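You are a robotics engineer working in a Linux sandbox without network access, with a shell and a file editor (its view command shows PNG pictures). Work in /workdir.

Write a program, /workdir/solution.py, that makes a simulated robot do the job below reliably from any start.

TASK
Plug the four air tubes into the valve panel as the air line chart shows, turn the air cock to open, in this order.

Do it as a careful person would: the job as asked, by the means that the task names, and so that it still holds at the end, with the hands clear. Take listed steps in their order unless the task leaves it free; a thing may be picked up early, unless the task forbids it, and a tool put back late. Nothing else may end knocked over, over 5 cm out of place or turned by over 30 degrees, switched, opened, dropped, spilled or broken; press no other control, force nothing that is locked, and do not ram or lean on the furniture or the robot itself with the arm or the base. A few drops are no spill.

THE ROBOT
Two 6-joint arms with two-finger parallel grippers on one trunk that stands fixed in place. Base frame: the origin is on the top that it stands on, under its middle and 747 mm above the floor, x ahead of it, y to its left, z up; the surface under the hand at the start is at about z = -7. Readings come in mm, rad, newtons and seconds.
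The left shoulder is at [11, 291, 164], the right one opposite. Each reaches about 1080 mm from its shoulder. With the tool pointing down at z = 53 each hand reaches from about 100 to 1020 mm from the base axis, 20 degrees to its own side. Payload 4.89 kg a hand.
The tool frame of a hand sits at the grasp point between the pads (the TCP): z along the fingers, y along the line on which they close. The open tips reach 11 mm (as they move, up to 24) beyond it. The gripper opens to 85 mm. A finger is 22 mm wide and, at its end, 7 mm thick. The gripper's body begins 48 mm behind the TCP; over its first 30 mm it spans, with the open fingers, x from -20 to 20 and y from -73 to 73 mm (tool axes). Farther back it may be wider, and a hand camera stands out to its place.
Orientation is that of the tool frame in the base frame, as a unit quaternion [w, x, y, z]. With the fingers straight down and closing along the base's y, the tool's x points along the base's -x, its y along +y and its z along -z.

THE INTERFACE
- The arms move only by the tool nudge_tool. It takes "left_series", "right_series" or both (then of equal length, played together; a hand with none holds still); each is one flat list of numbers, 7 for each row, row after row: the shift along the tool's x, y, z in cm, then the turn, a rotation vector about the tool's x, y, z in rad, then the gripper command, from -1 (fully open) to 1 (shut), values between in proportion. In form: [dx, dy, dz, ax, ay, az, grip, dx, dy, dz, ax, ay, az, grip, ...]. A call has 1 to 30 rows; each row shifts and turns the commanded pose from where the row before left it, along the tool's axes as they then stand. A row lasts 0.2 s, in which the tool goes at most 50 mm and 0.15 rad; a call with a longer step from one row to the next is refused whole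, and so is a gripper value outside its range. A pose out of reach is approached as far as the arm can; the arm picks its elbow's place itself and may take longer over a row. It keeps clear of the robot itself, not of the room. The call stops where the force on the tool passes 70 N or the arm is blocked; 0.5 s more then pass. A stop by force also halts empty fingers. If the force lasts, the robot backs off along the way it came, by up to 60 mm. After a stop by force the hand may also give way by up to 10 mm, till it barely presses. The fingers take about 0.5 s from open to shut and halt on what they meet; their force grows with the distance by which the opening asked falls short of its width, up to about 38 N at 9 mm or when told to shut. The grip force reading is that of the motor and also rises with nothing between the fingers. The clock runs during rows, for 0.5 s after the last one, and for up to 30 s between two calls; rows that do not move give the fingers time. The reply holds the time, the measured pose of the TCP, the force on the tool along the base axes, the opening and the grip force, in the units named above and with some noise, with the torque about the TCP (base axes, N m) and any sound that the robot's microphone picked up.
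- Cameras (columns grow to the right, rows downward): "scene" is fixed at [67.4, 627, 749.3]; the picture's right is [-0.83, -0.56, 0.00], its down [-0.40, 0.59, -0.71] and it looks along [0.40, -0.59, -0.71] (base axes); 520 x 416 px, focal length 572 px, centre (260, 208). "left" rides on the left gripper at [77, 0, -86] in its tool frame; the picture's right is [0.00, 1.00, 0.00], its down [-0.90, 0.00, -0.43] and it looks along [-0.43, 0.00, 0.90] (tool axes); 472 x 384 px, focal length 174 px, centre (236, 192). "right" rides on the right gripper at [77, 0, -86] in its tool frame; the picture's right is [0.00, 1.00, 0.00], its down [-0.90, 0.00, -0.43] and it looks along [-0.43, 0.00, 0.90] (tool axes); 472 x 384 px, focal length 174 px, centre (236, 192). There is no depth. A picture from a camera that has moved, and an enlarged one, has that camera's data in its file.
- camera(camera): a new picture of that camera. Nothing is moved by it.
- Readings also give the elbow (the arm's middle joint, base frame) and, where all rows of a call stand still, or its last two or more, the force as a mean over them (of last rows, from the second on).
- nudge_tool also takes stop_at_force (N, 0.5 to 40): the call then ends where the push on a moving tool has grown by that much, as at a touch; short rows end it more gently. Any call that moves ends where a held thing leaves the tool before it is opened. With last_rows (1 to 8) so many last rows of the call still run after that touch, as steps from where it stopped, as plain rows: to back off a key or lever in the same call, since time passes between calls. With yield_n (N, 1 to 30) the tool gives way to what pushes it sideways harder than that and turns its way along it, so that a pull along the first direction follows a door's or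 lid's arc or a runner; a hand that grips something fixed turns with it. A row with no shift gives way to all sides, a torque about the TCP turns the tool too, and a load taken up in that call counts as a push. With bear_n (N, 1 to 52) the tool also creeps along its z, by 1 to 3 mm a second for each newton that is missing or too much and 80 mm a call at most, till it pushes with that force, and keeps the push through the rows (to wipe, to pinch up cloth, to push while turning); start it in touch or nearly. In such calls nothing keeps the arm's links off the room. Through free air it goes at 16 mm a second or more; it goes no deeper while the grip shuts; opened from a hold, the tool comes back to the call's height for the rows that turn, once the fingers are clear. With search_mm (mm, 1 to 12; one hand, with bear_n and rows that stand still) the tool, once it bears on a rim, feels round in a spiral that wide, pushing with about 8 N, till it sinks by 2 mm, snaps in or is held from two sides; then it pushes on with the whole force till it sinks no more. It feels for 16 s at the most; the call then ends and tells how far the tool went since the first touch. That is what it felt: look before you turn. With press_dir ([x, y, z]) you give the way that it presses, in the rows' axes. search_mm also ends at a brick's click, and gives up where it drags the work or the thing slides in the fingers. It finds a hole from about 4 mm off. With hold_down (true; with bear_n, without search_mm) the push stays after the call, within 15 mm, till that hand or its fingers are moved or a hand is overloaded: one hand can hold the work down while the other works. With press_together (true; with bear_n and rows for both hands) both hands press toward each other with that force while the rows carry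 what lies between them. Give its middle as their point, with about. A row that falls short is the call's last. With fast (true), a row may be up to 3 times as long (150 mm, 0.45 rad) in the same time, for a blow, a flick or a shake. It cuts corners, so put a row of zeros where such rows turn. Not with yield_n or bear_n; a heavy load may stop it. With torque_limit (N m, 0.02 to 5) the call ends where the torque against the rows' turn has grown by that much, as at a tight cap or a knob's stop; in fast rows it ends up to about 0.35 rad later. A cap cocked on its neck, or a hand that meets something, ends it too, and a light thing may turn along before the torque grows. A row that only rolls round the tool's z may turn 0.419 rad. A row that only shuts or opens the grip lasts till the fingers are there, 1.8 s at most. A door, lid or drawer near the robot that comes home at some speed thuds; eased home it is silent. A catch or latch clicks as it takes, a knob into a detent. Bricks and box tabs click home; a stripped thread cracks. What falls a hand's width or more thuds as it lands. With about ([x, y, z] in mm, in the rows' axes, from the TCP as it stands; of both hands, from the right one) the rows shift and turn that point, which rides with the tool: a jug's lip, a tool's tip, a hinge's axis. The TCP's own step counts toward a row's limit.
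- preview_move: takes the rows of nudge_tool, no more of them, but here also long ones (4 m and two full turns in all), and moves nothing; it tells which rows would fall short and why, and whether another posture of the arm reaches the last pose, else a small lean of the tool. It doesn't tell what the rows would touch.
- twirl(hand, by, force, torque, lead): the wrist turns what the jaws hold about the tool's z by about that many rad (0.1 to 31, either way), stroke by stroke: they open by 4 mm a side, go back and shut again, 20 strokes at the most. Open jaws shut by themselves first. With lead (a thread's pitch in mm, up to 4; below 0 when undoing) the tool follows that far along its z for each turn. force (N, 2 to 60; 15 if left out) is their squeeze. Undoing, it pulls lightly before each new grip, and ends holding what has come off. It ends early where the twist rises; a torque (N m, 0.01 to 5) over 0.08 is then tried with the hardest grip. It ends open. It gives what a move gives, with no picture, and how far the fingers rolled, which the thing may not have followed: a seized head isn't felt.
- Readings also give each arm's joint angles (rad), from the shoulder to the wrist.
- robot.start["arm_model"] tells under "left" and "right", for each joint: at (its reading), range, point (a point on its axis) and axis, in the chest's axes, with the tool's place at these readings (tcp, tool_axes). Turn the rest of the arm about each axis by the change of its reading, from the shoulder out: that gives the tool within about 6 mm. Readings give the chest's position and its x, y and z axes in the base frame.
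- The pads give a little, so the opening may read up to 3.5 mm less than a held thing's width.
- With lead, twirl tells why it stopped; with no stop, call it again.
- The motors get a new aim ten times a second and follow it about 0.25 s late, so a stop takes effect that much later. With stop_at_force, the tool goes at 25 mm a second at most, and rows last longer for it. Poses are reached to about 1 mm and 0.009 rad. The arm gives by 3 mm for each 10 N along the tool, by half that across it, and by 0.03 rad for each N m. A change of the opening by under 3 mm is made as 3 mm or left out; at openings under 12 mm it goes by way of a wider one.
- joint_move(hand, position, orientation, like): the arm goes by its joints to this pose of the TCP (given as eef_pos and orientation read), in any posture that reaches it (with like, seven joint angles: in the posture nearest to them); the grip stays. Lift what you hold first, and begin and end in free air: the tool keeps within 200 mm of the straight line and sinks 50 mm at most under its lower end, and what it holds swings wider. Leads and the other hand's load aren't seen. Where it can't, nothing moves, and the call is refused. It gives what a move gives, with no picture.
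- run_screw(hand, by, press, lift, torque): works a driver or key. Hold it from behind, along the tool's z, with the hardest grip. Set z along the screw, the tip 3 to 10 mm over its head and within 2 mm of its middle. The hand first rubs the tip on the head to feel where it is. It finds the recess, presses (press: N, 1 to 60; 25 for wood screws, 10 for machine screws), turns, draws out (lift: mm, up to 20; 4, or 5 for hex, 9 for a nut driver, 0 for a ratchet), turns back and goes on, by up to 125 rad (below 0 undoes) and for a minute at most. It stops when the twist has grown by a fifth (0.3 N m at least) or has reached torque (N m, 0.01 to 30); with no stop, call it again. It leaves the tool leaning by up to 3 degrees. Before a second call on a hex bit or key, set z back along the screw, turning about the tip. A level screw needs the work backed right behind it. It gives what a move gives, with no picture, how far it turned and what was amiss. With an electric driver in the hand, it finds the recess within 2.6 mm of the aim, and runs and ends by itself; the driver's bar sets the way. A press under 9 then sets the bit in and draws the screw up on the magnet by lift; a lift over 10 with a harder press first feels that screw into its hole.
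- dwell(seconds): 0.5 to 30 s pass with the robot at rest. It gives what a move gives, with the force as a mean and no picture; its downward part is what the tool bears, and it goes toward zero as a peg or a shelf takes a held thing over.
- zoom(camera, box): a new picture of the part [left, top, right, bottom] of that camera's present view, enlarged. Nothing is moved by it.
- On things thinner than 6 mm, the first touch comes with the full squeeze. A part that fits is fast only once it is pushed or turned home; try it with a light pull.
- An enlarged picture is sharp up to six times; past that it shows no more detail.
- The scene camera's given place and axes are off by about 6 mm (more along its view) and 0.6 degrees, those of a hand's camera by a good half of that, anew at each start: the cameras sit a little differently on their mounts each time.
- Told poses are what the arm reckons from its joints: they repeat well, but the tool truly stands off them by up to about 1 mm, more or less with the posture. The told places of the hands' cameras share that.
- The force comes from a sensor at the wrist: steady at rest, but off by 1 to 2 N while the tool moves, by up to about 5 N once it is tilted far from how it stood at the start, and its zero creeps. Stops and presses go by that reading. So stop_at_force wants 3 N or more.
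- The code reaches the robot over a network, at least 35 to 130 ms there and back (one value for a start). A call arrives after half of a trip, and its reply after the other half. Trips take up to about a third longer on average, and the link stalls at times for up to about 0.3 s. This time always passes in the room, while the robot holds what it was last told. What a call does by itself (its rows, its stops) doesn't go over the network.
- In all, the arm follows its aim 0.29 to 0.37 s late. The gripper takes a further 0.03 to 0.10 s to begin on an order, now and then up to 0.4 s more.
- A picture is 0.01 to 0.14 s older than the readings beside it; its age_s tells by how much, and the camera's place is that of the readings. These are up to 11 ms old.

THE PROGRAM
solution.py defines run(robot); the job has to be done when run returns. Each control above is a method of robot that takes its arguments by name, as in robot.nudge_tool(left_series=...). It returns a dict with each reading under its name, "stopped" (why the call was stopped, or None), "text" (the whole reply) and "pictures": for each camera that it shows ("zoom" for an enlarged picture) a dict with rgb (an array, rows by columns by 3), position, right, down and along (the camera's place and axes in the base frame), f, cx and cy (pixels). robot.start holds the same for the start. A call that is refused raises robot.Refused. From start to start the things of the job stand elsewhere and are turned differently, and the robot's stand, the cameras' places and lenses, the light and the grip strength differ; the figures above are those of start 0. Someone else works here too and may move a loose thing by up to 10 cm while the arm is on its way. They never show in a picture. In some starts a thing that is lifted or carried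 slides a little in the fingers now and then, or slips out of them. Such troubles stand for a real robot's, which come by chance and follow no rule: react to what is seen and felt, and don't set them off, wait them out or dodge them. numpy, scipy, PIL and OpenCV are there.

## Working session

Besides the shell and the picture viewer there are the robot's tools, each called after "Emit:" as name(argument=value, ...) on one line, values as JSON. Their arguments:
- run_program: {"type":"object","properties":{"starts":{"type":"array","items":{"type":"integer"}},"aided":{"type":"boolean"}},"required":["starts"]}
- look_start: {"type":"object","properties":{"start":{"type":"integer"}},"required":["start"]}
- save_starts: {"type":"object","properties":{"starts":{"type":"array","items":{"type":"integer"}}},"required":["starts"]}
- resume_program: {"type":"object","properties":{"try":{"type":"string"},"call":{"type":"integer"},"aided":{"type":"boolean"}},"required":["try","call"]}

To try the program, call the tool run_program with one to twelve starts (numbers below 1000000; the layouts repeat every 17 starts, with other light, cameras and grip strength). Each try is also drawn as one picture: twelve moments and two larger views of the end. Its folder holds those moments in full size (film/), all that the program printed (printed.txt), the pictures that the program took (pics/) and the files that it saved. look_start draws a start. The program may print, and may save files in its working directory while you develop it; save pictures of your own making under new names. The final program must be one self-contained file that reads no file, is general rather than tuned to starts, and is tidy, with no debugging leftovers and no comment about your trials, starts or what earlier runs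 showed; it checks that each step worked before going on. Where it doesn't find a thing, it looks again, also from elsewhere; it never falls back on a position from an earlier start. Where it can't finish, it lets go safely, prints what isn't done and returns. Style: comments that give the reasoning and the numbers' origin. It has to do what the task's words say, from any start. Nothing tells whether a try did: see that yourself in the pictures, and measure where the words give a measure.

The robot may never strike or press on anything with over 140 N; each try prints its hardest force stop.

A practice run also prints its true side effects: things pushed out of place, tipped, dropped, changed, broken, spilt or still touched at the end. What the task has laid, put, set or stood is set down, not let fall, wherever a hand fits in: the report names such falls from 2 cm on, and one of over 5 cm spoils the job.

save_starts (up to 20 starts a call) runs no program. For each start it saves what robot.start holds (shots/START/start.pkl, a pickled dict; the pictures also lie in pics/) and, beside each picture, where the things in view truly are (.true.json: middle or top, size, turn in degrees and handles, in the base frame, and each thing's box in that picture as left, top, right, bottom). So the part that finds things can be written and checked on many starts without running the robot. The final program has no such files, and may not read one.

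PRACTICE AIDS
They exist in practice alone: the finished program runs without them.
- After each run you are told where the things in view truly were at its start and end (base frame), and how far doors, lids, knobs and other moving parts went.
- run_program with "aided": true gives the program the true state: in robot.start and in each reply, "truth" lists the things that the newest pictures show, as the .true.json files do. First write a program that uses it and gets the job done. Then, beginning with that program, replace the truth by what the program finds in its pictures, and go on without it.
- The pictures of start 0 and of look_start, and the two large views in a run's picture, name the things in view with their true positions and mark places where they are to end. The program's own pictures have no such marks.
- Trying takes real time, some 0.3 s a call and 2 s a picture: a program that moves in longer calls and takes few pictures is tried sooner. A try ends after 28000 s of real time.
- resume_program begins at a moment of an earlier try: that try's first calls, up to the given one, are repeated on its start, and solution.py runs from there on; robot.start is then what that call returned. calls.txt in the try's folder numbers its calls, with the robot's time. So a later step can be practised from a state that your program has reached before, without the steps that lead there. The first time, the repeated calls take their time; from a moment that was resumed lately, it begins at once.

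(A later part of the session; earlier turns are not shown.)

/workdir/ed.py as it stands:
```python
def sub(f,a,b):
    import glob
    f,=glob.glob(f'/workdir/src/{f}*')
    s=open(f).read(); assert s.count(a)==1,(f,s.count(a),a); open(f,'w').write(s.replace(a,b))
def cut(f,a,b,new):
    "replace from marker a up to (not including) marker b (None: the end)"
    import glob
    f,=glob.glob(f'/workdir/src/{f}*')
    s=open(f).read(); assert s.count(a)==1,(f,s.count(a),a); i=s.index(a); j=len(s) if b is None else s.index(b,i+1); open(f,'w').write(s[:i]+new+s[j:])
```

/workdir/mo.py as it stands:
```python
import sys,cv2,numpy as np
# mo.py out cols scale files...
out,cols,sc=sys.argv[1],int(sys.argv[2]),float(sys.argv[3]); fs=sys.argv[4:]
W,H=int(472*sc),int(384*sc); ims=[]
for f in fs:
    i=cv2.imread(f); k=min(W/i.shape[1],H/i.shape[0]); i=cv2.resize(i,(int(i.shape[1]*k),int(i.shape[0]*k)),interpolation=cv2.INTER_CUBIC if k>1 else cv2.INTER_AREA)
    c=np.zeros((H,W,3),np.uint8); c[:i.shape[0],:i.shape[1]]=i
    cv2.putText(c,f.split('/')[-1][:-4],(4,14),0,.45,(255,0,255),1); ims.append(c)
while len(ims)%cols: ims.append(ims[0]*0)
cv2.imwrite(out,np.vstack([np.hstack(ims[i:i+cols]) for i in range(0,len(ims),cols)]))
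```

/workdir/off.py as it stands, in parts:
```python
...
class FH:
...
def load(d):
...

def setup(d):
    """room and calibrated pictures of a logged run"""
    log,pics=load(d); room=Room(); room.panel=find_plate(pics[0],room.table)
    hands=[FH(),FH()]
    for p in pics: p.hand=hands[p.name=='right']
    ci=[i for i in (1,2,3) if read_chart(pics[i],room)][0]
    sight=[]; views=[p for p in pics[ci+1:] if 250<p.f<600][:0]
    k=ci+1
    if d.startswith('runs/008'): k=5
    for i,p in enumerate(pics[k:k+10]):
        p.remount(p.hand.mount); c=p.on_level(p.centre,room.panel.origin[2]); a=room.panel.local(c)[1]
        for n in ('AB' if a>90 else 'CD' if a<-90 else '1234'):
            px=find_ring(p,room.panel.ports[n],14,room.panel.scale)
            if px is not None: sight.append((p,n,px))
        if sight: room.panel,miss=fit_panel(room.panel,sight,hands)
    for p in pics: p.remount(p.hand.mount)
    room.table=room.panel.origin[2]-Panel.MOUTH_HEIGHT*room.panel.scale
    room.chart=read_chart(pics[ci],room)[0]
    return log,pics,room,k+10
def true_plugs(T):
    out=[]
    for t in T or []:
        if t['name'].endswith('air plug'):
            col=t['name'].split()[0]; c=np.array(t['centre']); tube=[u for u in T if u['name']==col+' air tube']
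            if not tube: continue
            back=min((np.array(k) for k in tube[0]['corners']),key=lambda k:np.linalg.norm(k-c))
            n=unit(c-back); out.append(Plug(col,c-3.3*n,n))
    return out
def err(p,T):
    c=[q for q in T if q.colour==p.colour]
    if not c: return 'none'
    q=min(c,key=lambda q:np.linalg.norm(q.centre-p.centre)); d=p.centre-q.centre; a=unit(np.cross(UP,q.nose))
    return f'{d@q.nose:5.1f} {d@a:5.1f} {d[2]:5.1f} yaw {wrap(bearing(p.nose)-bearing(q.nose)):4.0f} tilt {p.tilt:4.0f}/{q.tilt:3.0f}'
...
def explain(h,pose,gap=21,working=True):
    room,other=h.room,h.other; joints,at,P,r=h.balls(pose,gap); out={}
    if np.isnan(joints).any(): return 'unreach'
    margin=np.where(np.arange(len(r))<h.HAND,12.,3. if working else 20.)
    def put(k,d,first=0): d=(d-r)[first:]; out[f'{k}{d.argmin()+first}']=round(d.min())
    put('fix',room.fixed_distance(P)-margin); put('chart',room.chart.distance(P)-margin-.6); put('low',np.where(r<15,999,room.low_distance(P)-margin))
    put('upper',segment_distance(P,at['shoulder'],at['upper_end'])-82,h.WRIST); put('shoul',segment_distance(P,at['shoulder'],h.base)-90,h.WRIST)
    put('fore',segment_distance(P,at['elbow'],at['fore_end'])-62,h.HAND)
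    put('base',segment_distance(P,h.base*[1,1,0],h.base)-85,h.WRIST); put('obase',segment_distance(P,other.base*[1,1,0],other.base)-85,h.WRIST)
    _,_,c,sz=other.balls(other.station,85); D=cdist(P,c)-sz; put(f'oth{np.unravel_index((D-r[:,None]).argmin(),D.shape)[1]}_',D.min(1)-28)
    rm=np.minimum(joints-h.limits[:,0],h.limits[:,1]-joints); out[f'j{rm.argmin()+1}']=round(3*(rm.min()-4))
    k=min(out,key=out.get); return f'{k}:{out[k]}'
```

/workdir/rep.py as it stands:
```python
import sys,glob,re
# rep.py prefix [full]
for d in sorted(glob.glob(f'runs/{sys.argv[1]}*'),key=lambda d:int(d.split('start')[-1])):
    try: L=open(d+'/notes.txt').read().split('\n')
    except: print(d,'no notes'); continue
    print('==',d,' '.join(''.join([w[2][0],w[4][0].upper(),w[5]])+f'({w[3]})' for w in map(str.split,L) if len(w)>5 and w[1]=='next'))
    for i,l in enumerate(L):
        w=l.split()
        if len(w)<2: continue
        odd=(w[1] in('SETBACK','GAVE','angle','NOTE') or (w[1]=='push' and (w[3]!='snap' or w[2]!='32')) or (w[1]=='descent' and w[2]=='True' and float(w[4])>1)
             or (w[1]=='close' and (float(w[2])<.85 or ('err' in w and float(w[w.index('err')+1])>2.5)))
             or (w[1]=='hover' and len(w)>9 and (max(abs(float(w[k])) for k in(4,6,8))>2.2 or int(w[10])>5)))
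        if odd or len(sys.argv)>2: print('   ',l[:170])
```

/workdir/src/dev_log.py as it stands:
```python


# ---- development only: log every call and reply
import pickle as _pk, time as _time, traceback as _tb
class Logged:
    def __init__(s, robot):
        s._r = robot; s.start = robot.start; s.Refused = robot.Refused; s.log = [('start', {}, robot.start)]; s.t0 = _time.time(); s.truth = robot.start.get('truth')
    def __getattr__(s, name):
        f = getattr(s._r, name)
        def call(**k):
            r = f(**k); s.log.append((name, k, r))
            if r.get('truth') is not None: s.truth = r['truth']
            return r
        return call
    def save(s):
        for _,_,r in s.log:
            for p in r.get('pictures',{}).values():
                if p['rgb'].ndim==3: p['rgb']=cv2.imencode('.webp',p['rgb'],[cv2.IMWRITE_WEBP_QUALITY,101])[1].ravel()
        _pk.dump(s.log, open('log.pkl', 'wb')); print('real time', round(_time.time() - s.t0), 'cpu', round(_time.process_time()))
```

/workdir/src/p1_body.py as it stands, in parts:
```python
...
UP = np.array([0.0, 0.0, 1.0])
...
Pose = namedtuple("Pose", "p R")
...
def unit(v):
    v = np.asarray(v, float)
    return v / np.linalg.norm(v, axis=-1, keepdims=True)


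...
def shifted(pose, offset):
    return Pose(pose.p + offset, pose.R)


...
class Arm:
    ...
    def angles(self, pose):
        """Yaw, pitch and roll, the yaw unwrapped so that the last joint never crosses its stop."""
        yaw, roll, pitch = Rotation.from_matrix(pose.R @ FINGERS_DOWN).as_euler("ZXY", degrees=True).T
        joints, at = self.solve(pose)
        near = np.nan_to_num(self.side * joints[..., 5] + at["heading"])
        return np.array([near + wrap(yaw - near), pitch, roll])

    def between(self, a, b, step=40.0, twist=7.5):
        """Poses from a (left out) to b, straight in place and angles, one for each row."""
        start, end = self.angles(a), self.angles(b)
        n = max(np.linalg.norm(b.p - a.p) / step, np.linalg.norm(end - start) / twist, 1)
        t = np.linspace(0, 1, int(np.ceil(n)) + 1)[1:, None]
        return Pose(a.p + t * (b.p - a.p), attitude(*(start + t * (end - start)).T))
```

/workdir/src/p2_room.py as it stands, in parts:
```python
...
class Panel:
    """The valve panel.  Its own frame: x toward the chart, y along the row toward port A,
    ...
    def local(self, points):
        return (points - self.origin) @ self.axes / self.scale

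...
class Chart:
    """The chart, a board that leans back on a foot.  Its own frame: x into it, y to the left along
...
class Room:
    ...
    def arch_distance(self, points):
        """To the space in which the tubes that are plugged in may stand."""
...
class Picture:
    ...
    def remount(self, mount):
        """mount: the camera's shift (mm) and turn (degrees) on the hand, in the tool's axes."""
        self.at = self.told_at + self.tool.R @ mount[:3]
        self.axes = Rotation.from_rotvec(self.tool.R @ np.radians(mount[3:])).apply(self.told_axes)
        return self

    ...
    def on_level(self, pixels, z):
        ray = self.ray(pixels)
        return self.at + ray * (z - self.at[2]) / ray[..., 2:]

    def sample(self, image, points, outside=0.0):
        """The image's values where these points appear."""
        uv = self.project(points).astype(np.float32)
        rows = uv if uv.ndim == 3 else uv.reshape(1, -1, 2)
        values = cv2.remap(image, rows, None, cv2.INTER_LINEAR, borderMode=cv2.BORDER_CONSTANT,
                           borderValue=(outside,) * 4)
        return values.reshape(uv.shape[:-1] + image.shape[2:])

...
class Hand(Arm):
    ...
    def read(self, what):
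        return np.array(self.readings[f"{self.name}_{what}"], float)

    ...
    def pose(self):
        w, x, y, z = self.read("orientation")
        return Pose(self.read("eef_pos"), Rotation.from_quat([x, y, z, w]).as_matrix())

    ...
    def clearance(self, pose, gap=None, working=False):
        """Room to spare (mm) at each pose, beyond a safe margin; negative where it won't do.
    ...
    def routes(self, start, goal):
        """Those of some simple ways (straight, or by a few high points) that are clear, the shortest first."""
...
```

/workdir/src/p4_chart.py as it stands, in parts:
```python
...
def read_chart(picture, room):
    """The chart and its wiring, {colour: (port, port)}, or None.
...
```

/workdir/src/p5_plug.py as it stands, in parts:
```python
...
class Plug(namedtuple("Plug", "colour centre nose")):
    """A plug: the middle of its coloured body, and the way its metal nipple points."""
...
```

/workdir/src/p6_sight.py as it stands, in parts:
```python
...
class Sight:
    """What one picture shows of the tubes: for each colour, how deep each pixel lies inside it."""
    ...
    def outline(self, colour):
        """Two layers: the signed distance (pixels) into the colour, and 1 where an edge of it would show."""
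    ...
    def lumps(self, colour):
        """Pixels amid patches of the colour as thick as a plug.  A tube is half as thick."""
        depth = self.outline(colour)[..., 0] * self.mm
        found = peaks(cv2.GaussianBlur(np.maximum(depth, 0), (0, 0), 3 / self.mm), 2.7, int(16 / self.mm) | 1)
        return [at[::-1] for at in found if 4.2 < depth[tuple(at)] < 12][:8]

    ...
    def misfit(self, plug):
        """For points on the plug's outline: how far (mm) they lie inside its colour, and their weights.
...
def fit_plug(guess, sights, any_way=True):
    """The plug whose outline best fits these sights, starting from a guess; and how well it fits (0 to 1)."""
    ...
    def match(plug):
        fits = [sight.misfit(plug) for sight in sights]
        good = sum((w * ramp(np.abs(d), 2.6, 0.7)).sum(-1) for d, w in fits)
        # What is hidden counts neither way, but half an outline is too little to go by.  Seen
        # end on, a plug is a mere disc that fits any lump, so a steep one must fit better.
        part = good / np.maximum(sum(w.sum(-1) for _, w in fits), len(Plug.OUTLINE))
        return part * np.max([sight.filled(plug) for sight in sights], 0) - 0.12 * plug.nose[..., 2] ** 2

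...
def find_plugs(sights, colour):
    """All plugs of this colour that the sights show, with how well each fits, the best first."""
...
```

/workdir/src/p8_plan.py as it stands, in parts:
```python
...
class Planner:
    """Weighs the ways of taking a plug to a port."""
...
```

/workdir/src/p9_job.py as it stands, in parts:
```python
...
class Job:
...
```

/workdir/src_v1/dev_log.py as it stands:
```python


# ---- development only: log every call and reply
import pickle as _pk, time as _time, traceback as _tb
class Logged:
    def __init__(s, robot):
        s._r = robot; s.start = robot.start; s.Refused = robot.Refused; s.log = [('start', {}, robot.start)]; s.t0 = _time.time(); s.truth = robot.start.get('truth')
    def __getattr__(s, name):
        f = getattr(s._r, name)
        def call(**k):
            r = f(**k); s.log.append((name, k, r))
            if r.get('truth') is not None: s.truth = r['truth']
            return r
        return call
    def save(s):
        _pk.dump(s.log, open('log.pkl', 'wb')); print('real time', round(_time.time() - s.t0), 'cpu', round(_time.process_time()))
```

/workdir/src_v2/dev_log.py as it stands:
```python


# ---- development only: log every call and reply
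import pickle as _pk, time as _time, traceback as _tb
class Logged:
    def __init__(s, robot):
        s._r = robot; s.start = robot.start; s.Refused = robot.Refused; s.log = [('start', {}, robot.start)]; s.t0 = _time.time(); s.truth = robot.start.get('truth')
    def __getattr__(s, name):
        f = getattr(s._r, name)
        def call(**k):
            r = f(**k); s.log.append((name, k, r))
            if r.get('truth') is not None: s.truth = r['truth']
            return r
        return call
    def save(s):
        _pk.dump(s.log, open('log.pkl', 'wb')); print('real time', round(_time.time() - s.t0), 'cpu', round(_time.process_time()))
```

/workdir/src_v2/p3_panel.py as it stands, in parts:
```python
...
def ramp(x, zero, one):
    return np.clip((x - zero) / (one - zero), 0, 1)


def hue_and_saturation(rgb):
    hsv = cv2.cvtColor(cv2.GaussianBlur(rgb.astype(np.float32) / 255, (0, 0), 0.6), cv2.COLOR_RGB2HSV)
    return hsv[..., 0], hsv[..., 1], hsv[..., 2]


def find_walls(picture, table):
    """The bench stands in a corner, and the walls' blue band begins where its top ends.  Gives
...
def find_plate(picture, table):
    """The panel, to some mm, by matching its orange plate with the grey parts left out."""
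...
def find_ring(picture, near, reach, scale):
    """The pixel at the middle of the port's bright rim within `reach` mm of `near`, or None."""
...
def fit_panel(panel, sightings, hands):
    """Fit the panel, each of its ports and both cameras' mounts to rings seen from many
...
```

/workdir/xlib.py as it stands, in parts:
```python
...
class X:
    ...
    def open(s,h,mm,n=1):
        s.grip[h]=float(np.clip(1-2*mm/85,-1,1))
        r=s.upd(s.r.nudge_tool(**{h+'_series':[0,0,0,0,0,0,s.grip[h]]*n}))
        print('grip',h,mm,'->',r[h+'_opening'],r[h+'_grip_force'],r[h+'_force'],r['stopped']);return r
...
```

Emit:
run_program(starts=[1,6,11,16], aided=true)

```text
start 1: the program ran to its end; ended at 442 s after 312 calls; force stops 0; side effects: none; picture: runs/020_start1/film.png
truly, at the start (base frame, mm): blue air tube middle [383.0, -87.0, 2.0]; blue air plug middle [372.0, 114.0, 5.0], turned -174.0 degrees; blue air plug middle [371.0, -288.0, 5.0], turned -6.0 degrees; yellow air tube middle [339.0, -10.0, 2.0]; yellow air plug middle [357.0, 190.0, 5.0], turned -1.0 degrees; yellow air plug middle [298.0, -204.0, 5.0], turned 176.0 degrees; red air tube middle [397.0, -65.0, 4.0]; red air plug middle [463.0, 126.0, 5.0], turned -20.0 degrees; red air plug middle [327.0, -254.0, 5.0], turned 159.0 degrees; green air tube middle [550.0, 16.0, 2.0]; green air plug middle [569.0, 214.0, 5.0], turned -177.0 degrees; green air plug middle [485.0, -174.0, 5.0], turned -26.0 degrees; air cock middle [201.0, -233.0, 44.0], turned to 0.0 degrees (shut 0.0, open 90.0); air line chart middle [641.0, -72.0, 132.0], turned -105.0 degrees
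truly, at the end (base frame, mm): blue air tube middle [238.0, 14.0, 159.0]; blue air plug middle [232.0, -69.0, 58.0], turned -128.0 degrees; blue air plug middle [258.0, 99.0, 58.0], turned 8.0 degrees; yellow air tube middle [266.0, 161.0, 157.0]; yellow air plug middle [300.0, 232.0, 58.0], turned 119.0 degrees; yellow air plug middle [250.0, 66.0, 58.0], turned -44.0 degrees; red air tube middle [222.0, -58.0, 159.0]; red air plug middle [242.0, 31.0, 58.0], turned -129.0 degrees; red air plug middle [216.0, -141.0, 58.0], turned 18.0 degrees; green air tube middle [320.0, 42.0, 106.0]; green air plug middle [284.0, 160.0, 58.0], turned -154.0 degrees; green air plug middle [418.0, -81.0, 11.0], turned 20.0 degrees; air cock middle [201.0, -233.0, 44.0], turned to 0.0 degrees (shut 0.0, open 90.0)
truly, parts that move: air cock turns from 0 (shut) to 90 (open) degrees: 0 at the start, 0 to 0 on the way, 0 at the end
Stopped: no loose plug was found where a hand can take it. Not done: no tube is in port 4; the air cock is not open.
real time 514 cpu 51

start 6: the program ran to its end; ended at 449 s after 288 calls; force stops 0; side effects: none; picture: runs/020_start6/film.png
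truly, at the start (base frame, mm): blue air tube middle [250.0, 28.0, -5.0]; blue air plug middle [247.0, 230.0, -2.0], turned -3.0 degrees; blue air plug middle [279.0, -170.0, -2.0], turned -162.0 degrees; yellow air tube middle [366.0, -60.0, -2.0]; yellow air plug middle [297.0, 129.0, -2.0], turned -137.0 degrees; yellow air plug middle [408.0, -257.0, -2.0], turned 7.0 degrees; red air tube middle [353.0, 22.0, -5.0]; red air plug middle [374.0, 223.0, -2.0], turned 172.0 degrees; red air plug middle [344.0, -180.0, -2.0], turned -1.0 degrees; green air tube middle [398.0, 96.0, -5.0]; green air plug middle [382.0, 297.0, -2.0], turned 112.0 degrees; green air plug middle [413.0, -106.0, -2.0], turned 140.0 degrees; air cock middle [202.0, -228.0, 37.0], turned to 0.0 degrees (shut 0.0, open 90.0); air line chart middle [588.0, 31.0, 121.0], turned -86.0 degrees
truly, at the end (base frame, mm): blue air tube middle [170.0, 17.0, 151.0]; blue air plug middle [188.0, -64.0, 51.0], turned -162.0 degrees; blue air plug middle [169.0, 104.0, 51.0], turned 30.0 degrees; yellow air tube middle [163.0, 158.0, 151.0]; yellow air plug middle [174.0, 241.0, 51.0], turned 157.0 degrees; yellow air plug middle [170.0, 70.0, 51.0], turned -22.0 degrees; red air tube middle [179.0, -54.0, 152.0]; red air plug middle [192.0, -137.0, 51.0], turned -158.0 degrees; red air plug middle [172.0, 34.0, 51.0], turned 40.0 degrees; green air tube middle [160.0, 84.0, 151.0]; green air plug middle [174.0, 0.0, 51.0], turned 171.0 degrees; green air plug middle [177.0, 169.0, 51.0], turned 38.0 degrees; air cock middle [202.0, -228.0, 37.0], turned to 0.0 degrees (shut 0.0, open 90.0); air line chart middle [588.0, 31.0, 121.0], turned -86.0 degrees
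truly, parts that move: air cock turns from 0 (shut) to 90 (open) degrees: 0 at the start, 0 to 0 on the way, 0 at the end
Stopped: no clear way for the left hand. Not done: the air cock is not open.
The hands have not gone back to rest: no clear way for the left hand.
real time 594 cpu 42

start 11: the program ran to its end; ended at 442 s after 319 calls; force stops 0; side effects: none; picture: runs/020_start11/film.png
truly, at the start (base frame, mm): blue air tube middle [186.0, 109.0, 4.0]; blue air plug middle [65.0, 271.0, 7.0], turned 37.0 degrees; blue air plug middle [302.0, -57.0, 7.0], turned -147.0 degrees; yellow air tube middle [326.0, -7.0, 6.0]; yellow air plug middle [254.0, 179.0, 7.0], turned 8.0 degrees; yellow air plug middle [440.0, -171.0, 7.0], turned -137.0 degrees; red air tube middle [264.0, 82.0, 4.0]; red air plug middle [138.0, 240.0, 7.0], turned 127.0 degrees; red air plug middle [405.0, -62.0, 7.0], turned 151.0 degrees; green air tube middle [251.0, 147.0, 5.0]; green air plug middle [142.0, 317.0, 7.0], turned -144.0 degrees; green air plug middle [339.0, -34.0, 7.0], turned 1.0 degrees; air cock middle [275.0, -239.0, 46.0], turned to 0.0 degrees (shut 0.0, open 90.0); air line chart middle [444.0, 224.0, 141.0], turned -59.0 degrees
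truly, at the end (base frame, mm): blue air tube middle [119.0, -35.0, 161.0]; blue air plug middle [181.0, -98.0, 61.0], turned -134.0 degrees; blue air plug middle [81.0, 43.0, 61.0], turned 107.0 degrees; yellow air tube middle [36.0, 135.0, 96.0]; yellow air plug middle [100.0, 12.0, 61.0], turned 135.0 degrees; yellow air plug middle [-63.0, 279.0, 11.0], turned 78.0 degrees; red air tube middle [167.0, -96.0, 161.0]; red air plug middle [119.0, -18.0, 61.0], turned -128.0 degrees; red air plug middle [220.0, -162.0, 61.0], turned 89.0 degrees; green air tube middle [98.0, 24.0, 162.0]; green air plug middle [137.0, -48.0, 61.0], turned -142.0 degrees; green air plug middle [57.0, 105.0, 61.0], turned 92.0 degrees; air cock middle [275.0, -239.0, 46.0], turned to 0.0 degrees (shut 0.0, open 90.0); air line chart middle [444.0, 224.0, 141.0], turned -59.0 degrees
truly, parts that move: air cock turns from 0 (shut) to 90 (open) degrees: 0 at the start, 0 to 0 on the way, 0 at the end
Stopped: no loose plug was found where a hand can take it. Not done: no tube is in port A; the air cock is not open.
real time 528 cpu 49

start 16: the program ran to its end; ended at 500 s after 325 calls; force stops 0; side effects: none; picture: runs/020_start16/film.png
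truly, at the start (base frame, mm): blue air tube middle [313.0, 110.0, 7.0]; blue air plug middle [316.0, 310.0, 5.0], turned -57.0 degrees; blue air plug middle [350.0, -86.0, 5.0], turned -123.0 degrees; yellow air tube middle [399.0, -57.0, 2.0]; yellow air plug middle [429.0, 141.0, 4.0], turned 175.0 degrees; yellow air plug middle [348.0, -252.0, 4.0], turned -17.0 degrees; red air tube middle [327.0, -11.0, 2.0]; red air plug middle [319.0, 190.0, 4.0], turned -178.0 degrees; red air plug middle [337.0, -213.0, 4.0], turned 3.0 degrees; green air tube middle [482.0, 51.0, 2.0]; green air plug middle [484.0, 252.0, 4.0], turned 138.0 degrees; green air plug middle [486.0, -151.0, 4.0], turned 158.0 degrees; air cock middle [265.0, -198.0, 42.0], turned to 0.0 degrees (shut 0.0, open 90.0); air line chart middle [642.0, 57.0, 121.0], turned -86.0 degrees
truly, at the end (base frame, mm): blue air tube middle [263.0, 53.0, 152.0]; blue air plug middle [257.0, -37.0, 56.0], turned -130.0 degrees; blue air plug middle [243.0, 128.0, 56.0], turned 21.0 degrees; yellow air tube middle [243.0, 191.0, 147.0]; yellow air plug middle [244.0, 93.0, 56.0], turned 150.0 degrees; yellow air plug middle [253.0, 262.0, 56.0], turned -18.0 degrees; red air tube middle [272.0, -24.0, 153.0]; red air plug middle [258.0, -108.0, 56.0], turned -122.0 degrees; red air plug middle [244.0, 60.0, 56.0], turned 29.0 degrees; green air tube middle [258.0, 138.0, 142.0]; green air plug middle [254.0, 190.0, 56.0], turned 110.0 degrees; green air plug middle [245.0, 26.0, 56.0], turned -27.0 degrees; air cock middle [265.0, -198.0, 42.0], turned to 0.0 degrees (shut 0.0, open 90.0)
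truly, parts that move: air cock turns from 0 (shut) to 90 (open) degrees: 0 at the start, 0 to 0 on the way, 0 at the end
Stopped: no clear way for the left hand. Not done: the air cock is not open.
real time 637 cpu 50
```

```bash
cd /workdir && python rep.py 020; grep -h "landed" runs/020_*/notes.txt | cut -c1-130; grep -h " check" runs/020_*/notes.txt; tail -12 runs/020_start1/notes.txt | cut -c1-150
```

```text
== runs/020_start1 yR2(-1) yRA(0) rL3(-3) rLD(0) bL1(-1) bLC(0) gLB(-2)
    254 SETBACK no loose plug was found where a hand can take it
    262 SETBACK no loose plug was found where a hand can take it
    270 SETBACK no loose plug was found where a hand can take it
    278 SETBACK no loose plug was found where a hand can take it
    286 SETBACK no loose plug was found where a hand can take it
    294 SETBACK no loose plug was found where a hand can take it
    302 SETBACK no loose plug was found where a hand can take it
    310 SETBACK no loose plug was found where a hand can take it
== runs/020_start6 gLB(-2) yR2(-2) yLA(-3) gR4(0) gR~(-26) gL4(0) bL1(-1) bLC(-3) rL3(-1) rLD(0)
    145 SETBACK no clear way for the left hand
    149 SETBACK no clear way for the left hand
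    227 hover true-model away 1.0 side 0.1 up -3.2 tilt 2 nose.away 0
    288 SETBACK no clear way for the left hand
    288 SETBACK no clear way for the left hand
    288 SETBACK no clear way for the left hand
    288 SETBACK no clear way for the left hand
    288 SETBACK no clear way for the left hand
    288 SETBACK no clear way for the left hand
    288 SETBACK no clear way for the left hand
== runs/020_start11 bLC(-3) bL1(0) gL4(-7) yR2(-6) gLB(-1) rL3(-2) rLD(0)
    261 SETBACK no loose plug was found where a hand can take it
    269 SETBACK no loose plug was found where a hand can take it
    277 SETBACK no loose plug was found where a hand can take it
    285 SETBACK no loose plug was found where a hand can take it
    293 SETBACK no loose plug was found where a hand can take it
    301 SETBACK no loose plug was found where a hand can take it
    309 SETBACK no loose plug was found where a hand can take it
    317 SETBACK no loose plug was found where a hand can take it
== runs/020_start16 yR2(-1) yLA(-1) gR4(-2) gLB(0) bL1(-2) bRC(0) rL~(-27) rL3(-3) rLD(0)
    310 SETBACK no clear way for the left hand
    314 SETBACK no clear way for the left hand
    318 SETBACK no clear way for the left hand
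    322 SETBACK no clear way for the left hand
85 next yellow 0 right A swing 15.0 lay None slant 45 landed r 302 b 40 (lay 45.0) nose 21 tilt 28 z 12
141 next red 0 left D swing -15.0 lay None slant 45 landed r 288 b -30 (lay -30.0) nose -13 tilt 36 z 15
196 next blue 0 left C swing -15.0 lay None slant 45 landed r 281 b -30 (lay -30.0) nose -11 tilt 35 z 15
87 next blue 0 left 1 swing 15.0 lay None slant 45 landed r 284 b -55 (lay -45.0) nose -33 tilt 33 z 13
176 next green -1 left B swing -5.0 lay None slant 45 landed r 279 b -66 (lay 30.0) nose -47 tilt 40 z 16
235 next red 0 left D swing -25.0 lay None slant 45 landed r 279 b -31 (lay -30.0) nose -10 tilt 37 z 15
84 next yellow -1 left A swing 35.0 lay None slant 45 landed r 286 b 66 (lay 45.0) nose 52 tilt 38 z 13
145 next green 0 left B swing 15.0 lay None slant 45 landed r 288 b 32 (lay 30.0) nose 19 tilt 34 z 12
204 next blue 0 right C swing -25.0 lay None slant 45 landed r 301 b -61 (lay -30.0) nose -53 tilt 28 z 12
285 next red 0 left D swing -25.0 lay None slant 45 landed r 298 b -38 (lay -30.0) nose -27 tilt 32 z 13
119 next yellow -3 left A swing 25.0 lay None slant 53 landed r 301 b 66 (lay 30.0) nose 60 tilt 34 z 14
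145 next green 0 right 4 swing -25.0 lay None slant 45 landed r 286 b -74 (lay None) nose -50 tilt 32 z 13
149 next green -26 right ~ swing None lay None slant 0 landed r 286 b -74 (lay None) nose -51 tilt -38 z 16
157 next green 0 left 4 swing -25.0 lay None slant 45 landed r 287 b -74 (lay None) nose -47 tilt 25 z 8
212 next blue -3 left C swing -25.0 lay None slant 45 landed r 272 b -59 (lay -30.0) nose -31 tilt 41 z 17
268 next red 0 left D swing -25.0 lay None slant 45 landed r 286 b -45 (lay -30.0) nose -22 tilt 35 z 16
307 check {'2': 1.0, 'A': 1.0, '4': 1.0, 'B': 1.0, '1': 1.0, 'C': 1.0, '3': 1.0, 'D': 1.0}
288 check {'B': 1.0, '2': 1.0, 'A': 1.0, '4': 1.0, '1': 1.0, 'C': 0.92, '3': 1.0, 'D': 0.94}
270 seen []
270 SETBACK no loose plug was found where a hand can take it
278 seen []
278 SETBACK no loose plug was found where a hand can take it
286 seen []
286 SETBACK no loose plug was found where a hand can take it
294 seen []
294 SETBACK no loose plug was found where a hand can take it
302 seen []
302 SETBACK no loose plug was found where a hand can take it
310 seen []
310 SETBACK no loose plug was found where a hand can take it
```

```bash
cd /workdir && cat > dump.py <<'E'
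# dump.py run lo hi [cols scale]: montage of the logged pictures of calls lo..hi
from off import *
import os
log,pics=load('runs/'+sys.argv[1]); fs=[]
for p in pics:
    if int(sys.argv[2])<=p.call<=int(sys.argv[3]): fs.append(f'v/{p.call}{p.name[0]}.png'); cv2.imwrite(fs[-1],p.rgb[...,::-1])
os.system(f"python mo.py v/a.png {' '.join(sys.argv[4:6]) or '4 1'} "+' '.join(fs)+'; rm '+' '.join(fs)); print(fs)
E
python dump.py 020_start1 246 262; cat runs/020_start11/notes.txt | grep -v -e ports -e descent | head -42 | cut -c1-200; grep -A14 "^145" runs/020_start6/notes.txt | cut -c1-200 | head -14
```

```text
['v/249l.png', 'v/250l.png', 'v/253l.png', 'v/254l.png', 'v/257l.png', 'v/258l.png', 'v/261l.png', 'v/262l.png']
54 seen [('b', 136, -140, 4), ('b', 106, 243, 4), ('y', 192, -305, 4), ('y', 215, 72, 13), ('r', 218, -197, 10), ('r', 151, 183, 10), ('g', 178, -141, 8)]
54 next blue -3 left C swing 5.0 lay -45.0 slant 45 
62 close 1.0 [-4.8  3.5 -2.1] 0.0 err 0.8 dz -0.7 ang 0
76 hover true-model away -1.0 side 0.2 up -1.2 tilt 0 nose.away 0
77 push 32 snap [1.8, 0.9, -11.0] 14.3 2.0 0.0 : it sank and bears again, or is held from
87 seen [('b', 170, -347, 33), ('y', 191, -306, 4), ('r', 218, -197, 6), ('r', 150, 184, 8), ('g', 192, 247, 5), ('g', 177, -140, -21)]
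87 next blue 0 left 1 swing 15.0 lay None slant 45 landed r 284 b -55 (lay -45.0) nose -33 tilt 33 z 13
93 close 0.96 [-1.1 -0.4  1.2] 0.0 err 0.9 dz -0.3 ang 2
101 hover true-model away -0.5 side 0.1 up -1.0 tilt 2 nose.away 2
102 push 32 snap [1.2, 0.9, -9.1] 14.5 1.4 -0.4 : it sank and bears again, or is held from
112 seen [('y', 192, -305, 6), ('r', 218, -197, 8), ('r', 150, 184, 9), ('g', 178, -140, 6), ('g', 192, 246, 5)]
112 next green -7 left 4 swing 15.0 lay -30.0 slant 45 
118 close 1.0 [-1.3  1.2 -1.9] 0.0 err 0.8 dz -0.3 ang 0
131 hover true-model away -0.4 side 0.2 up -0.2 tilt 1 nose.away 0
132 push 32 snap [1.3, 1.4, -10.6] 16.7 2.1 0.2 : it sank and bears again, or is held from
142 seen [('y', 218, 76, 5), ('y', 191, -311, 2), ('r', 151, 184, 7)]
142 next yellow -6 right 2 swing -35.0 lay 30.0 slant 45 
150 close 1.0 [-0.8  0.   2.8] 0.0 err 1.4 dz -0.8 ang 1
165 hover true-model away -1.0 side -0.0 up -1.5 tilt 1 nose.away 0
166 push 32 snap [1.5, -0.1, -14.7] 17.5 2.1 -0.4 ): it sank and bears again, or is held fro
176 seen [('y', 253, 157, 35), ('r', 219, -196, 3), ('r', 151, 185, 29), ('g', 110, -304, 40)]
176 next green -1 left B swing -5.0 lay None slant 45 landed r 279 b -66 (lay 30.0) nose -47 tilt 40 z 16
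184 close 0.93 [-1.4 -0.6 -0.5] 0.0 err 0.7 dz -0.2 ang 0
192 hover true-model away 0.2 side 0.3 up -0.5 tilt 2 nose.away 4
193 push 32 snap [0.8, 0.4, -11.1] 14.4 1.2 0.1 : it sank and bears again, or is held from
203 seen [('r', 219, -196, 7), ('r', 150, 184, 8)]
203 next red -2 left 3 swing 25.0 lay -30.0 slant 45 
209 close 1.0 [-1.1  0.4  0.5] 0.0 err 0.8 dz 0.1 ang 2
224 hover true-model away -0.5 side -0.3 up -0.7 tilt 3 nose.away 2
225 push 32 snap [1.3, 2.0, -11.7] 17.1 1.7 -0.2 : it sank and bears again, or is held from
235 seen [('r', 236, -157, 37)]
235 next red 0 left D swing -25.0 lay None slant 45 landed r 279 b -31 (lay -30.0) nose -10 tilt 37 z 15
241 close 0.95 [-1.  -0.5 -0.5] 0.0 err 1.3 dz 0.4 ang 2
250 hover true-model away -0.0 side 0.5 up -0.7 tilt 3 nose.away -0
251 push 32 snap [0.8, -0.2, -12.3] 15.7 1.1 0.2 : it sank and bears again, or is held from
261 seen []
261 SETBACK no loose plug was found where a hand can take it
269 seen []
269 SETBACK no loose plug was found where a hand can take it
277 seen [('y', -77, 36, -51)]
277 SETBACK no loose plug was found where a hand can take it
285 seen []
145 seen [('b', 99, -225, -1), ('b', 84, 171, 5), ('r', 160, -234, 1), ('r', 212, 158, 3), ('g', 92, -160, 32)]
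145 next green 0 right 4 swing -25.0 lay None slant 45 landed r 286 b -74 (lay None) nose -50 tilt 32 z 13
145 SETBACK no clear way for the left hand
149 seen [('b', 99, -224, 0), ('b', 83, 172, 6), ('r', 159, -234, 0), ('r', 211, 160, -22), ('g', 90, -160, -38)]
149 next green -26 right ~ swing None lay None slant 0 landed r 286 b -74 (lay None) nose -51 tilt -38 z 16
149 SETBACK no clear way for the left hand
157 seen [('b', 99, -225, -1), ('b', 84, 171, -1), ('r', 160, -234, 0), ('g', 90, -161, 25)]
157 next green 0 left 4 swing -25.0 lay None slant 45 landed r 287 b -74 (lay None) nose -47 tilt 25 z 8
163 close 0.97 [-0.2  1.5  3.7] 0.06 err 1.1 dz -1.0 ang 2
165 descent False False 0.3
170 hover true-model away -1.4 side 0.1 up -1.5 tilt 2 nose.away 0
171 push 32 snap [1.9, -0.4, -11.2] 17.9 1.4 -0.3 : it sank and bears again, or is held from
181 seen [('b', 99, -224, 3), ('b', 83, 172, 5), ('r', 160, -234, 3), ('r', 211, 159, 2)]
181 next blue -1 left 1 swing 35.0 lay -30.0 slant 45 
```

View /workdir/v/a.png

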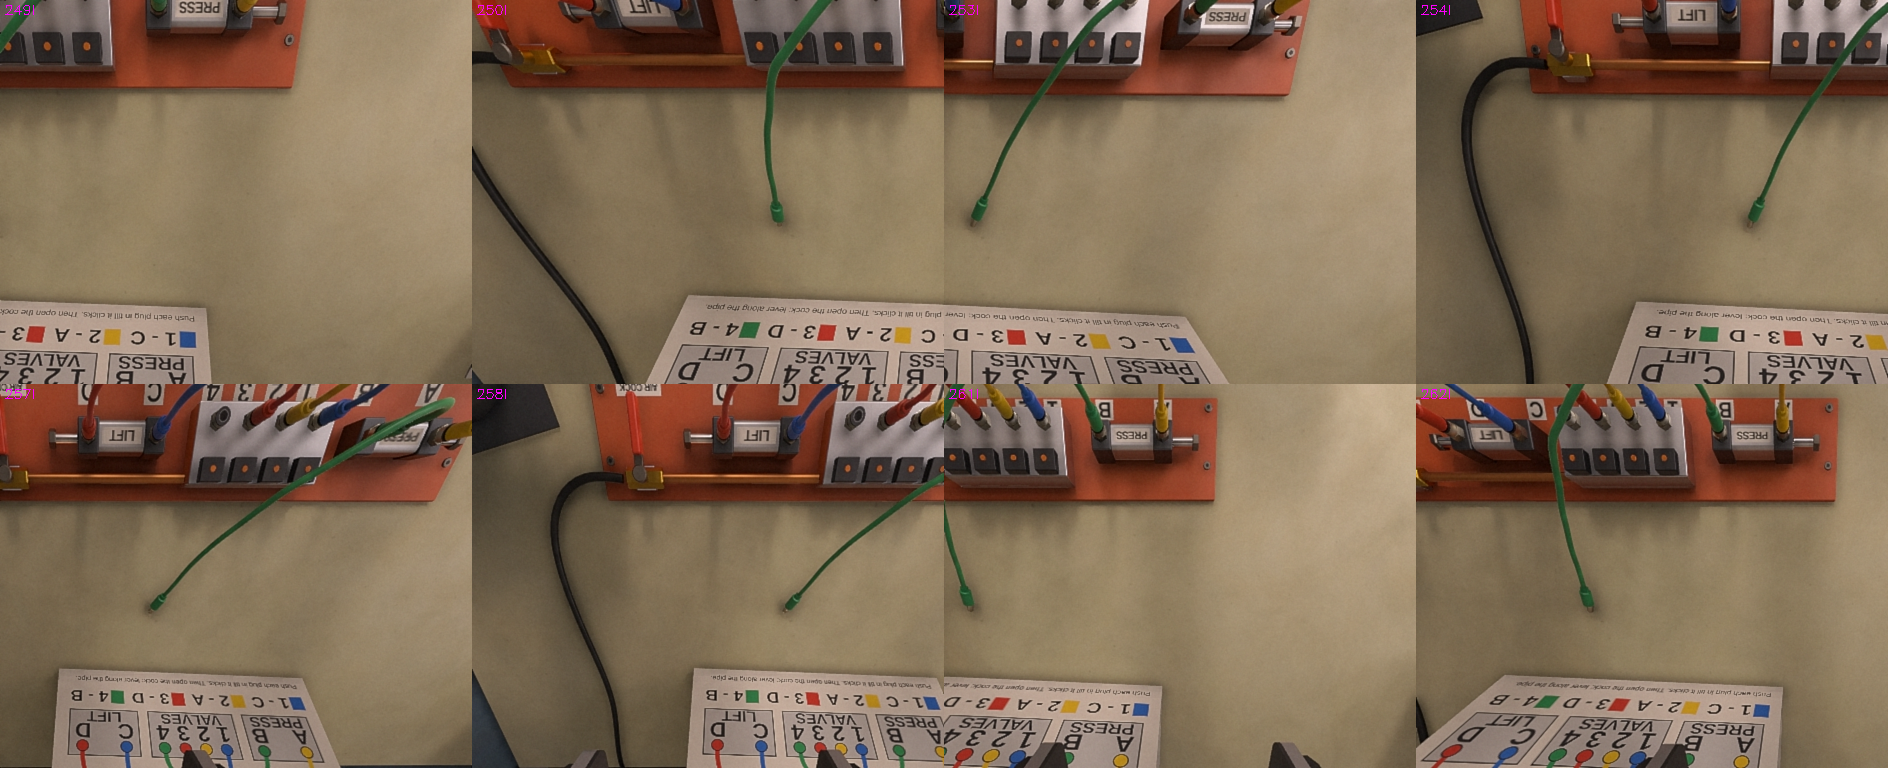

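```bash
cd /workdir && python - <<'E'
s=open('/workdir/src/dev_log.py').read()
s=s.replace("        _pk.dump(s.log, open('log.pkl', 'wb'));","""        job=JOB[0]; room=job.room; P=room.panel; C=room.chart
        _pk.dump(dict(table=room.table,walls=room.walls,panel=P and P.__dict__,chart=C and C.__dict__,mounts=[h.mount for h in job.hands],rests=[tuple(h.rest) for h in job.hands],wiring=job.wiring),open('room.pkl','wb'))
        _pk.dump(s.log, open('log.pkl', 'wb'));""")
s+='''JOB=[]; _init=Job.__init__
def _i(s,r): _init(s,r); JOB.append(s)
Job.__init__=_i
'''
open('/workdir/src/dev_log.py','w').write(s)
s=open('/workdir/off.py').read()
i=s.index('def setup'); j=s.index('def true_plugs')
s=s[:i]+'''def setup(d):
    """job (room as at the end) and calibrated pictures of a logged run"""
    import os
    d=d if '/' in d else 'runs/'+d
    log,pics=load(d)
    class RB: start=log[0][2]
    job=Job(RB); room=job.room
    for p in pics: p.hand=job.hands[p.name=='right']
    if os.path.exists(d+'/room.pkl'):
        r=pickle.load(open(d+'/room.pkl','rb')); room.table=r['table']; room.walls=r['walls']; job.wiring=r['wiring']
        room.panel=Panel([0,0,0],0); room.panel.__dict__.update(r['panel']); room.chart=Chart([0,0,0],0,1); room.chart.__dict__.update(r['chart'])
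        for h,m,q in zip(job.hands,r['mounts'],r['rests']): h.mount=m; h.rest=h.station=Pose(*q)
    else:
        room.walls=find_walls(pics[0],room.table) or find_walls(pics[1],room.table); k=[p.name for p in pics].index('left')
        for hand in job.hands:
            while hand.clearance(hand.rest) < 5 and abs(hand.rest.p[1]) > 200: hand.rest = hand.station = shifted(hand.rest, (0, -20 * hand.side, 0))
        room.panel=find_plate(pics[k],room.table); sight=[]
        for i,p in enumerate(pics[k+2:k+12]):
            p.remount(p.hand.mount); c=p.on_level(np.array(p.rgb.shape[1::-1])/2,room.panel.origin[2]); a=room.panel.local(c)[1]
            for n in ('AB' if a>90 else 'CD' if a<-90 else '1234'):
                px=find_ring(p,room.panel.ports[n],13,room.panel.scale)
                if px is not None: sight.append((p,n,px))
            if sight: room.panel,miss=fit_panel(room.panel,sight,job.hands)
        room.table=room.panel.origin[2]-Panel.MOUTH_HEIGHT*room.panel.scale
        room.chart,job.wiring=read_chart(pics[k+1].remount(job.hands[0].mount),room); P=room.panel; C=room.chart
        pickle.dump(dict(table=room.table,walls=room.walls,panel=P and P.__dict__,chart=C and C.__dict__,mounts=[h.mount for h in job.hands],rests=[tuple(h.rest) for h in job.hands],wiring=job.wiring),open(d+'/room.pkl','wb'))
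    for p in pics: p.remount(p.hand.mount)
    job.planner=Planner(room,job.hands,job.wiring)
    return log,pics,job
def at_call(job,log,n):
    for _,_,r in log[:n+1]: job.readings.update(r)
'''+s[j:]
s=s.replace("    _,_,c,sz=other.balls","    if not working: put('arch',room.arch_distance(P).clip(-999,999))\n    _,_,c,sz=other.balls")
open('/workdir/off.py','w').write(s)
E
cat > t_x.py <<'E'
from off import *
log,pics,job=setup('020_start1'); room=job.room
S=[Sight(p,room) for p in pics if 249<=p.call<=254]
tp=[q for q in true_plugs(S[1].picture.truth) if q.colour=='green' and q.centre[2]<30][0]
for s in S[1:]:
    h,sa,v=hue_and_saturation(s.picture.rgb); pts=tp.centre+np.outer(np.arange(-8,8.1,2),unit(np.cross(tp.nose,UP)))
    print(s.mm.round(2),s.lumps('green'),*[s.picture.sample(x,pts).round(2) for x in (h.round(),sa,v,s.maps['green'],s.outline('green')[...,0]*s.mm)],sep='\n  ')
print(fit_plug(tp,S)[1])
for d,n in (('020_start6',145),('020_start6',288),('020_start16',310)):
    log,pics,job=setup(d); at_call(job,log,n); L=job.hands[0]; job.room.seated=dict.fromkeys('AB1234CD' if n>200 else 'AB2')
    print(d,n,[(l[0],l[2]['text'][:200]) for l in log[n-1:n+1] if l[0]=='preview_move'],L.pose.p,L.angles(L.pose).round(),explain(L,L.pose,85,False),explain(L,L.rest,85,False),L.rest.p,len(list(L.routes(L.pose,L.rest))))
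    print([explain(L,q,85,False) for q in map(Pose,*L.between(L.pose,L.rest))])
E
python t_x.py
```

```text
1.47
  [array([351,   0]), array([340,  15]), array([310,  55]), array([305, 211]), array([325,  34]), array([298,  91])]
  [ 60.59 103.53 128.24 132.42 132.   132.   131.91 126.17  95.4 ]
  [0.3  0.37 0.5  0.57 0.58 0.56 0.51 0.46 0.38]
  [0.38 0.36 0.35 0.33 0.32 0.32 0.34 0.31 0.31]
  [0.   0.41 1.   1.   1.   1.   1.   1.   0.24]
  [-3.   -0.21  2.67  5.16  7.03  6.31  4.3   1.88 -0.47]
1.33
  [array([261,   0]), array([ 36, 207]), array([172,   0])]
  [ 48.44  94.25 125.69 131.25 131.94 131.23 128.    97.46  50.02]
  [0.3  0.35 0.49 0.55 0.56 0.57 0.54 0.39 0.27]
  [0.43 0.36 0.31 0.3  0.27 0.25 0.24 0.27 0.42]
  [0.   0.29 1.   1.   1.   1.   1.   0.41 0.  ]
  [-2.74 -0.48  2.    4.18  6.14  4.43  2.29 -0.16 -2.48]
1.33
  [array([342, 206])]
  [ 47.46  94.34 125.51 130.   130.05 130.08 125.28  90.33  44.45]
  [0.3  0.33 0.47 0.53 0.54 0.54 0.49 0.39 0.3 ]
  [0.43 0.37 0.32 0.3  0.28 0.26 0.25 0.27 0.43]
  [0.   0.13 1.   1.   1.   1.   1.   0.03 0.  ]
  [-2.93 -0.69  1.95  4.12  5.7   3.98  1.86 -0.87 -2.99]
0.5874396031328439
020_start6 145 [] [454.6 -46.  322.5] [ 2. 11.  1.] arch1:41 arch0:-33 [400. 380. 500.] 0
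['arch1:41', 'arch1:40', 'arch1:38', 'arch1:35', 'arch0:28', 'arch0:18', 'arch0:8', 'arch0:-4', 'arch0:-15', 'arch0:-27', 'arch0:-34', 'arch0:-33']
020_start6 288 [] [381.2  21.1 131.3] [-17.  49. -25.] arch1:4 arch0:-33 [400. 380. 500.] 0
['arch1:4', 'arch1:5', 'arch1:6', 'arch1:6', 'arch1:5', 'arch0:-1', 'arch0:-8', 'arch0:-15', 'arch0:-22', 'arch0:-29', 'arch0:-33', 'arch0:-35', 'arch0:-33']
020_start16 310 [] [ 330.1 -149.5  181.9] [46. 12.  0.] arch44:3 arch0:18 [400. 380. 500.] 35
['arch43:12', 'arch41:20', 'arch41:31', 'arch41:49', 'arch41:69', 'arch41:90', 'low0:95', 'low0:95', 'low0:95', 'low0:95', 'arch0:85', 'arch0:73', 'arch0:60', 'arch0:46', 'arch0:32', 'arch0:18']
```

```bash
cd /workdir && tail -12 runs/020_start16/notes.txt | cut -c1-200 | head -6; cat > t_surv.py <<'E'
# recall of find_plugs on the survey pictures of logged runs
from off import *
import time
from multiprocessing import Pool
def one(d):
    log,pics,job=setup(d); room=job.room; out=[]
    calls=[int(l.split()[0]) for l in open(d+'/notes.txt') if l.split()[1:2]==['seen']]; last=None; rep=0
    for c in calls:
        P=[p for p in pics if p.call<=c][-4:]; S=[Sight(p,room) for p in P]
        T=list({(q.colour,*np.round(q.centre/8)):q for p in P for q in true_plugs(p.truth)}.values())
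        T=[q for q in T if min(np.linalg.norm(q.centre-at) for at in room.panel.ports.values())>20]
        T=[q for i,q in enumerate(T) if all(np.linalg.norm(q.centre-u.centre)>5 for u in T[:i])]
        rep=rep+1 if len(T)==last else 0; last=len(T)
        if rep>2: continue
        for col in {q.colour for q in T}:
            F=[(p,f) for p,f in find_plugs(S,col) if min(np.linalg.norm(p.centre-at-11*UP) for at in room.panel.ports.values())>15]
            Tc=[q for q in T if q.colour==col]
            for q in Tc:
                m=[(p,f) for p,f in F if np.linalg.norm(p.centre-q.centre)<12]
                out.append(('T',d[5:],c,col,room.panel.local(q.centre).round().tolist(),m[0][1] if m else 0,np.degrees(np.arccos(m[0][0].nose@q.nose)) if m else 0,np.linalg.norm(m[0][0].centre-q.centre) if m else 0))
            out+=[('F',d[5:],c,col,room.panel.local(p.centre).round().tolist(),f,i,len(Tc)) for i,(p,f) in enumerate(F) if all(np.linalg.norm(p.centre-q.centre)>=12 for q in Tc)]
    return out
t=time.time(); O=sum(Pool(2).map(one,[d for a in sys.argv[1:] for d in sorted(glob.glob(f'runs/{a}*')) if glob.glob(d+'/log.pkl')]),[])
T=[o for o in O if o[0]=='T']; f=np.array([o[5:] for o in T]); g=f[f[:,0]>0]
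print(len(T),'missed',(f[:,0]==0).sum(),'fit pct',np.percentile(g[:,0],[2,10,50]).round(2),'ang',np.percentile(g[:,1],[50,90,98]).round(),'pos',np.percentile(g[:,2],[50,90,98]).round(1),'false',len(O)-len(T),'t',round(time.time()-t))
for o in [o for o in O if o[0]=='F' or o[5]<.75 or o[6]>35][:40]: print(*o[:5],*np.round(o[5:],2))
E
python t_surv.py 020
```

```text
  -33. -117.  -23.    8.   13. -117.   13.   -2.]
314 SETBACK no clear way for the left hand
315 cock 3 [   1. -117.   -9.   26.   25. -117.   17.   25.   20. -117.   20.   17.
  -34. -117.  -22.    9.   13. -117.   13.   -3.]
318 cock 3 [   2. -117.  -10.   26.   25. -117.   15.   25.   20. -117.   20.   18.
  -33. -117.  -23.    8.   13. -117.   13.   -2.]
160 missed 17 fit pct [0.73 0.77 0.95] ang [ 3. 10. 17.] pos [2.1 3.3 4.2] false 7 t 44
T 020_start1 54 green [278.0, 228.0, -46.0] 0.85 60.64 9.1
T 020_start1 85 green [286.0, 230.0, -46.0] 0.71 1.64 1.98
T 020_start1 109 green [286.0, 230.0, -46.0] 0 0 0
T 020_start1 222 green [285.0, 230.0, -45.0] 0.73 15.79 1.77
T 020_start1 254 green [192.0, -86.0, -38.0] 0 0 0
T 020_start1 262 green [192.0, -86.0, -38.0] 0 0 0
T 020_start1 270 green [192.0, -86.0, -38.0] 0 0 0
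T 020_start11 54 blue [104.0, 249.0, -46.0] 0.73 4.07 6.93
T 020_start11 54 green [192.0, 248.0, -46.0] 0 0 0
T 020_start11 87 yellow [214.0, 75.0, -46.0] 0 0 0
T 020_start11 112 yellow [214.0, 75.0, -46.0] 0 0 0
T 020_start11 112 yellow [190.0, -308.0, -46.0] 0.74 6.03 2.76
T 020_start11 142 yellow [190.0, -311.0, -46.0] 0.72 3.44 2.52
T 020_start11 142 red [218.0, -198.0, -46.0] 0 0 0
T 020_start11 142 green [108.0, -304.0, -37.0] 0 0 0
T 020_start11 203 yellow [1.0, 323.0, -40.0] 0 0 0
T 020_start11 235 yellow [1.0, 322.0, -40.0] 0 0 0
T 020_start11 261 yellow [1.0, 322.0, -40.0] 0 0 0
T 020_start11 269 yellow [1.0, 322.0, -40.0] 0 0 0
T 020_start11 277 yellow [1.0, 322.0, -40.0] 0 0 0
F 020_start11 277 yellow [-77.0, 36.0, -48.0] 0.87 0.0 1.0
F 020_start16 54 blue [106.0, -137.0, -1.0] 0.82 2.0 2.0
F 020_start16 84 blue [105.0, -139.0, -5.0] 0.81 2.0 2.0
F 020_start16 111 blue [105.0, -141.0, -6.0] 0.8 2.0 2.0
F 020_start16 145 blue [106.0, -146.0, -15.0] 0.76 2.0 2.0
F 020_start16 145 green [57.0, 10.0, 110.0] 0.7 1.0 1.0
F 020_start16 173 blue [105.0, -140.0, -5.0] 0.83 2.0 2.0
T 020_start16 255 red [77.0, 113.0, -46.0] 0 0 0
T 020_start6 86 green [241.0, -53.0, -38.0] 0 0 0
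T 020_start6 149 red [210.0, 160.0, -47.0] 0.73 2.57 3.83
T 020_start6 157 red [210.0, 160.0, -47.0] 0 0 0
```

```bash
cd /workdir && python - <<'E'
from ed import *
sub('p6','''        fits = [sight.misfit(plug) for sight in sights]
        good = sum((w * ramp(np.abs(d), 2.6, 0.7)).sum(-1) for d, w in fits)
''','''        good = shown = 0
        for sight in sights:
            depth, weight = sight.misfit(plug)
            # Blur and shade make an outline look up to a pixel thicker or thinner all round.
            thicker = (weight * np.clip(depth, -3, 3)).sum(-1, keepdims=True) / (weight.sum(-1, keepdims=True) + 1)
            good += (weight * ramp(np.abs(depth - np.clip(thicker, -sight.mm, sight.mm)), 2.6, 0.7)).sum(-1)
            shown += weight.sum(-1)
''')
sub('p6','np.maximum(sum(w.sum(-1) for _, w in fits), len(Plug.OUTLINE))','np.maximum(shown, len(Plug.OUTLINE))')
E
python t_surv.py 020
```

```text
160 missed 7 fit pct [0.86 0.95 0.99] ang [ 3.  9. 15.] pos [2.2 3.3 3.9] false 9 t 50
F 020_start1 262 green [-0.0, 113.0, -11.0] 0.71 1.0 1.0
T 020_start1 270 green [192.0, -86.0, -38.0] 0.87 49.17 10.22
T 020_start11 54 green [192.0, 248.0, -46.0] 0 0 0
T 020_start11 54 blue [104.0, 249.0, -46.0] 0.73 4.07 6.93
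F 020_start11 112 yellow [184.0, -42.0, -47.0] 0.71 2.0 2.0
T 020_start11 203 yellow [1.0, 323.0, -40.0] 0 0 0
T 020_start11 235 yellow [1.0, 322.0, -40.0] 0 0 0
T 020_start11 261 yellow [1.0, 322.0, -40.0] 0 0 0
T 020_start11 269 yellow [1.0, 322.0, -40.0] 0 0 0
T 020_start11 277 yellow [1.0, 322.0, -40.0] 0 0 0
F 020_start16 54 blue [106.0, -137.0, -1.0] 0.84 2.0 2.0
F 020_start16 84 blue [105.0, -139.0, -5.0] 0.82 2.0 2.0
F 020_start16 111 blue [105.0, -141.0, -6.0] 0.81 2.0 2.0
F 020_start16 145 green [58.0, 11.0, 111.0] 0.77 1.0 1.0
F 020_start16 145 blue [106.0, -146.0, -15.0] 0.77 2.0 2.0
F 020_start16 173 blue [105.0, -140.0, -5.0] 0.85 2.0 2.0
T 020_start16 204 blue [154.0, -218.0, -41.0] 0.79 57.35 2.12
T 020_start16 255 red [77.0, 113.0, -46.0] 0 0 0
F 020_start6 149 green [-32.0, 22.0, -42.0] 0.82 1.0 1.0
```

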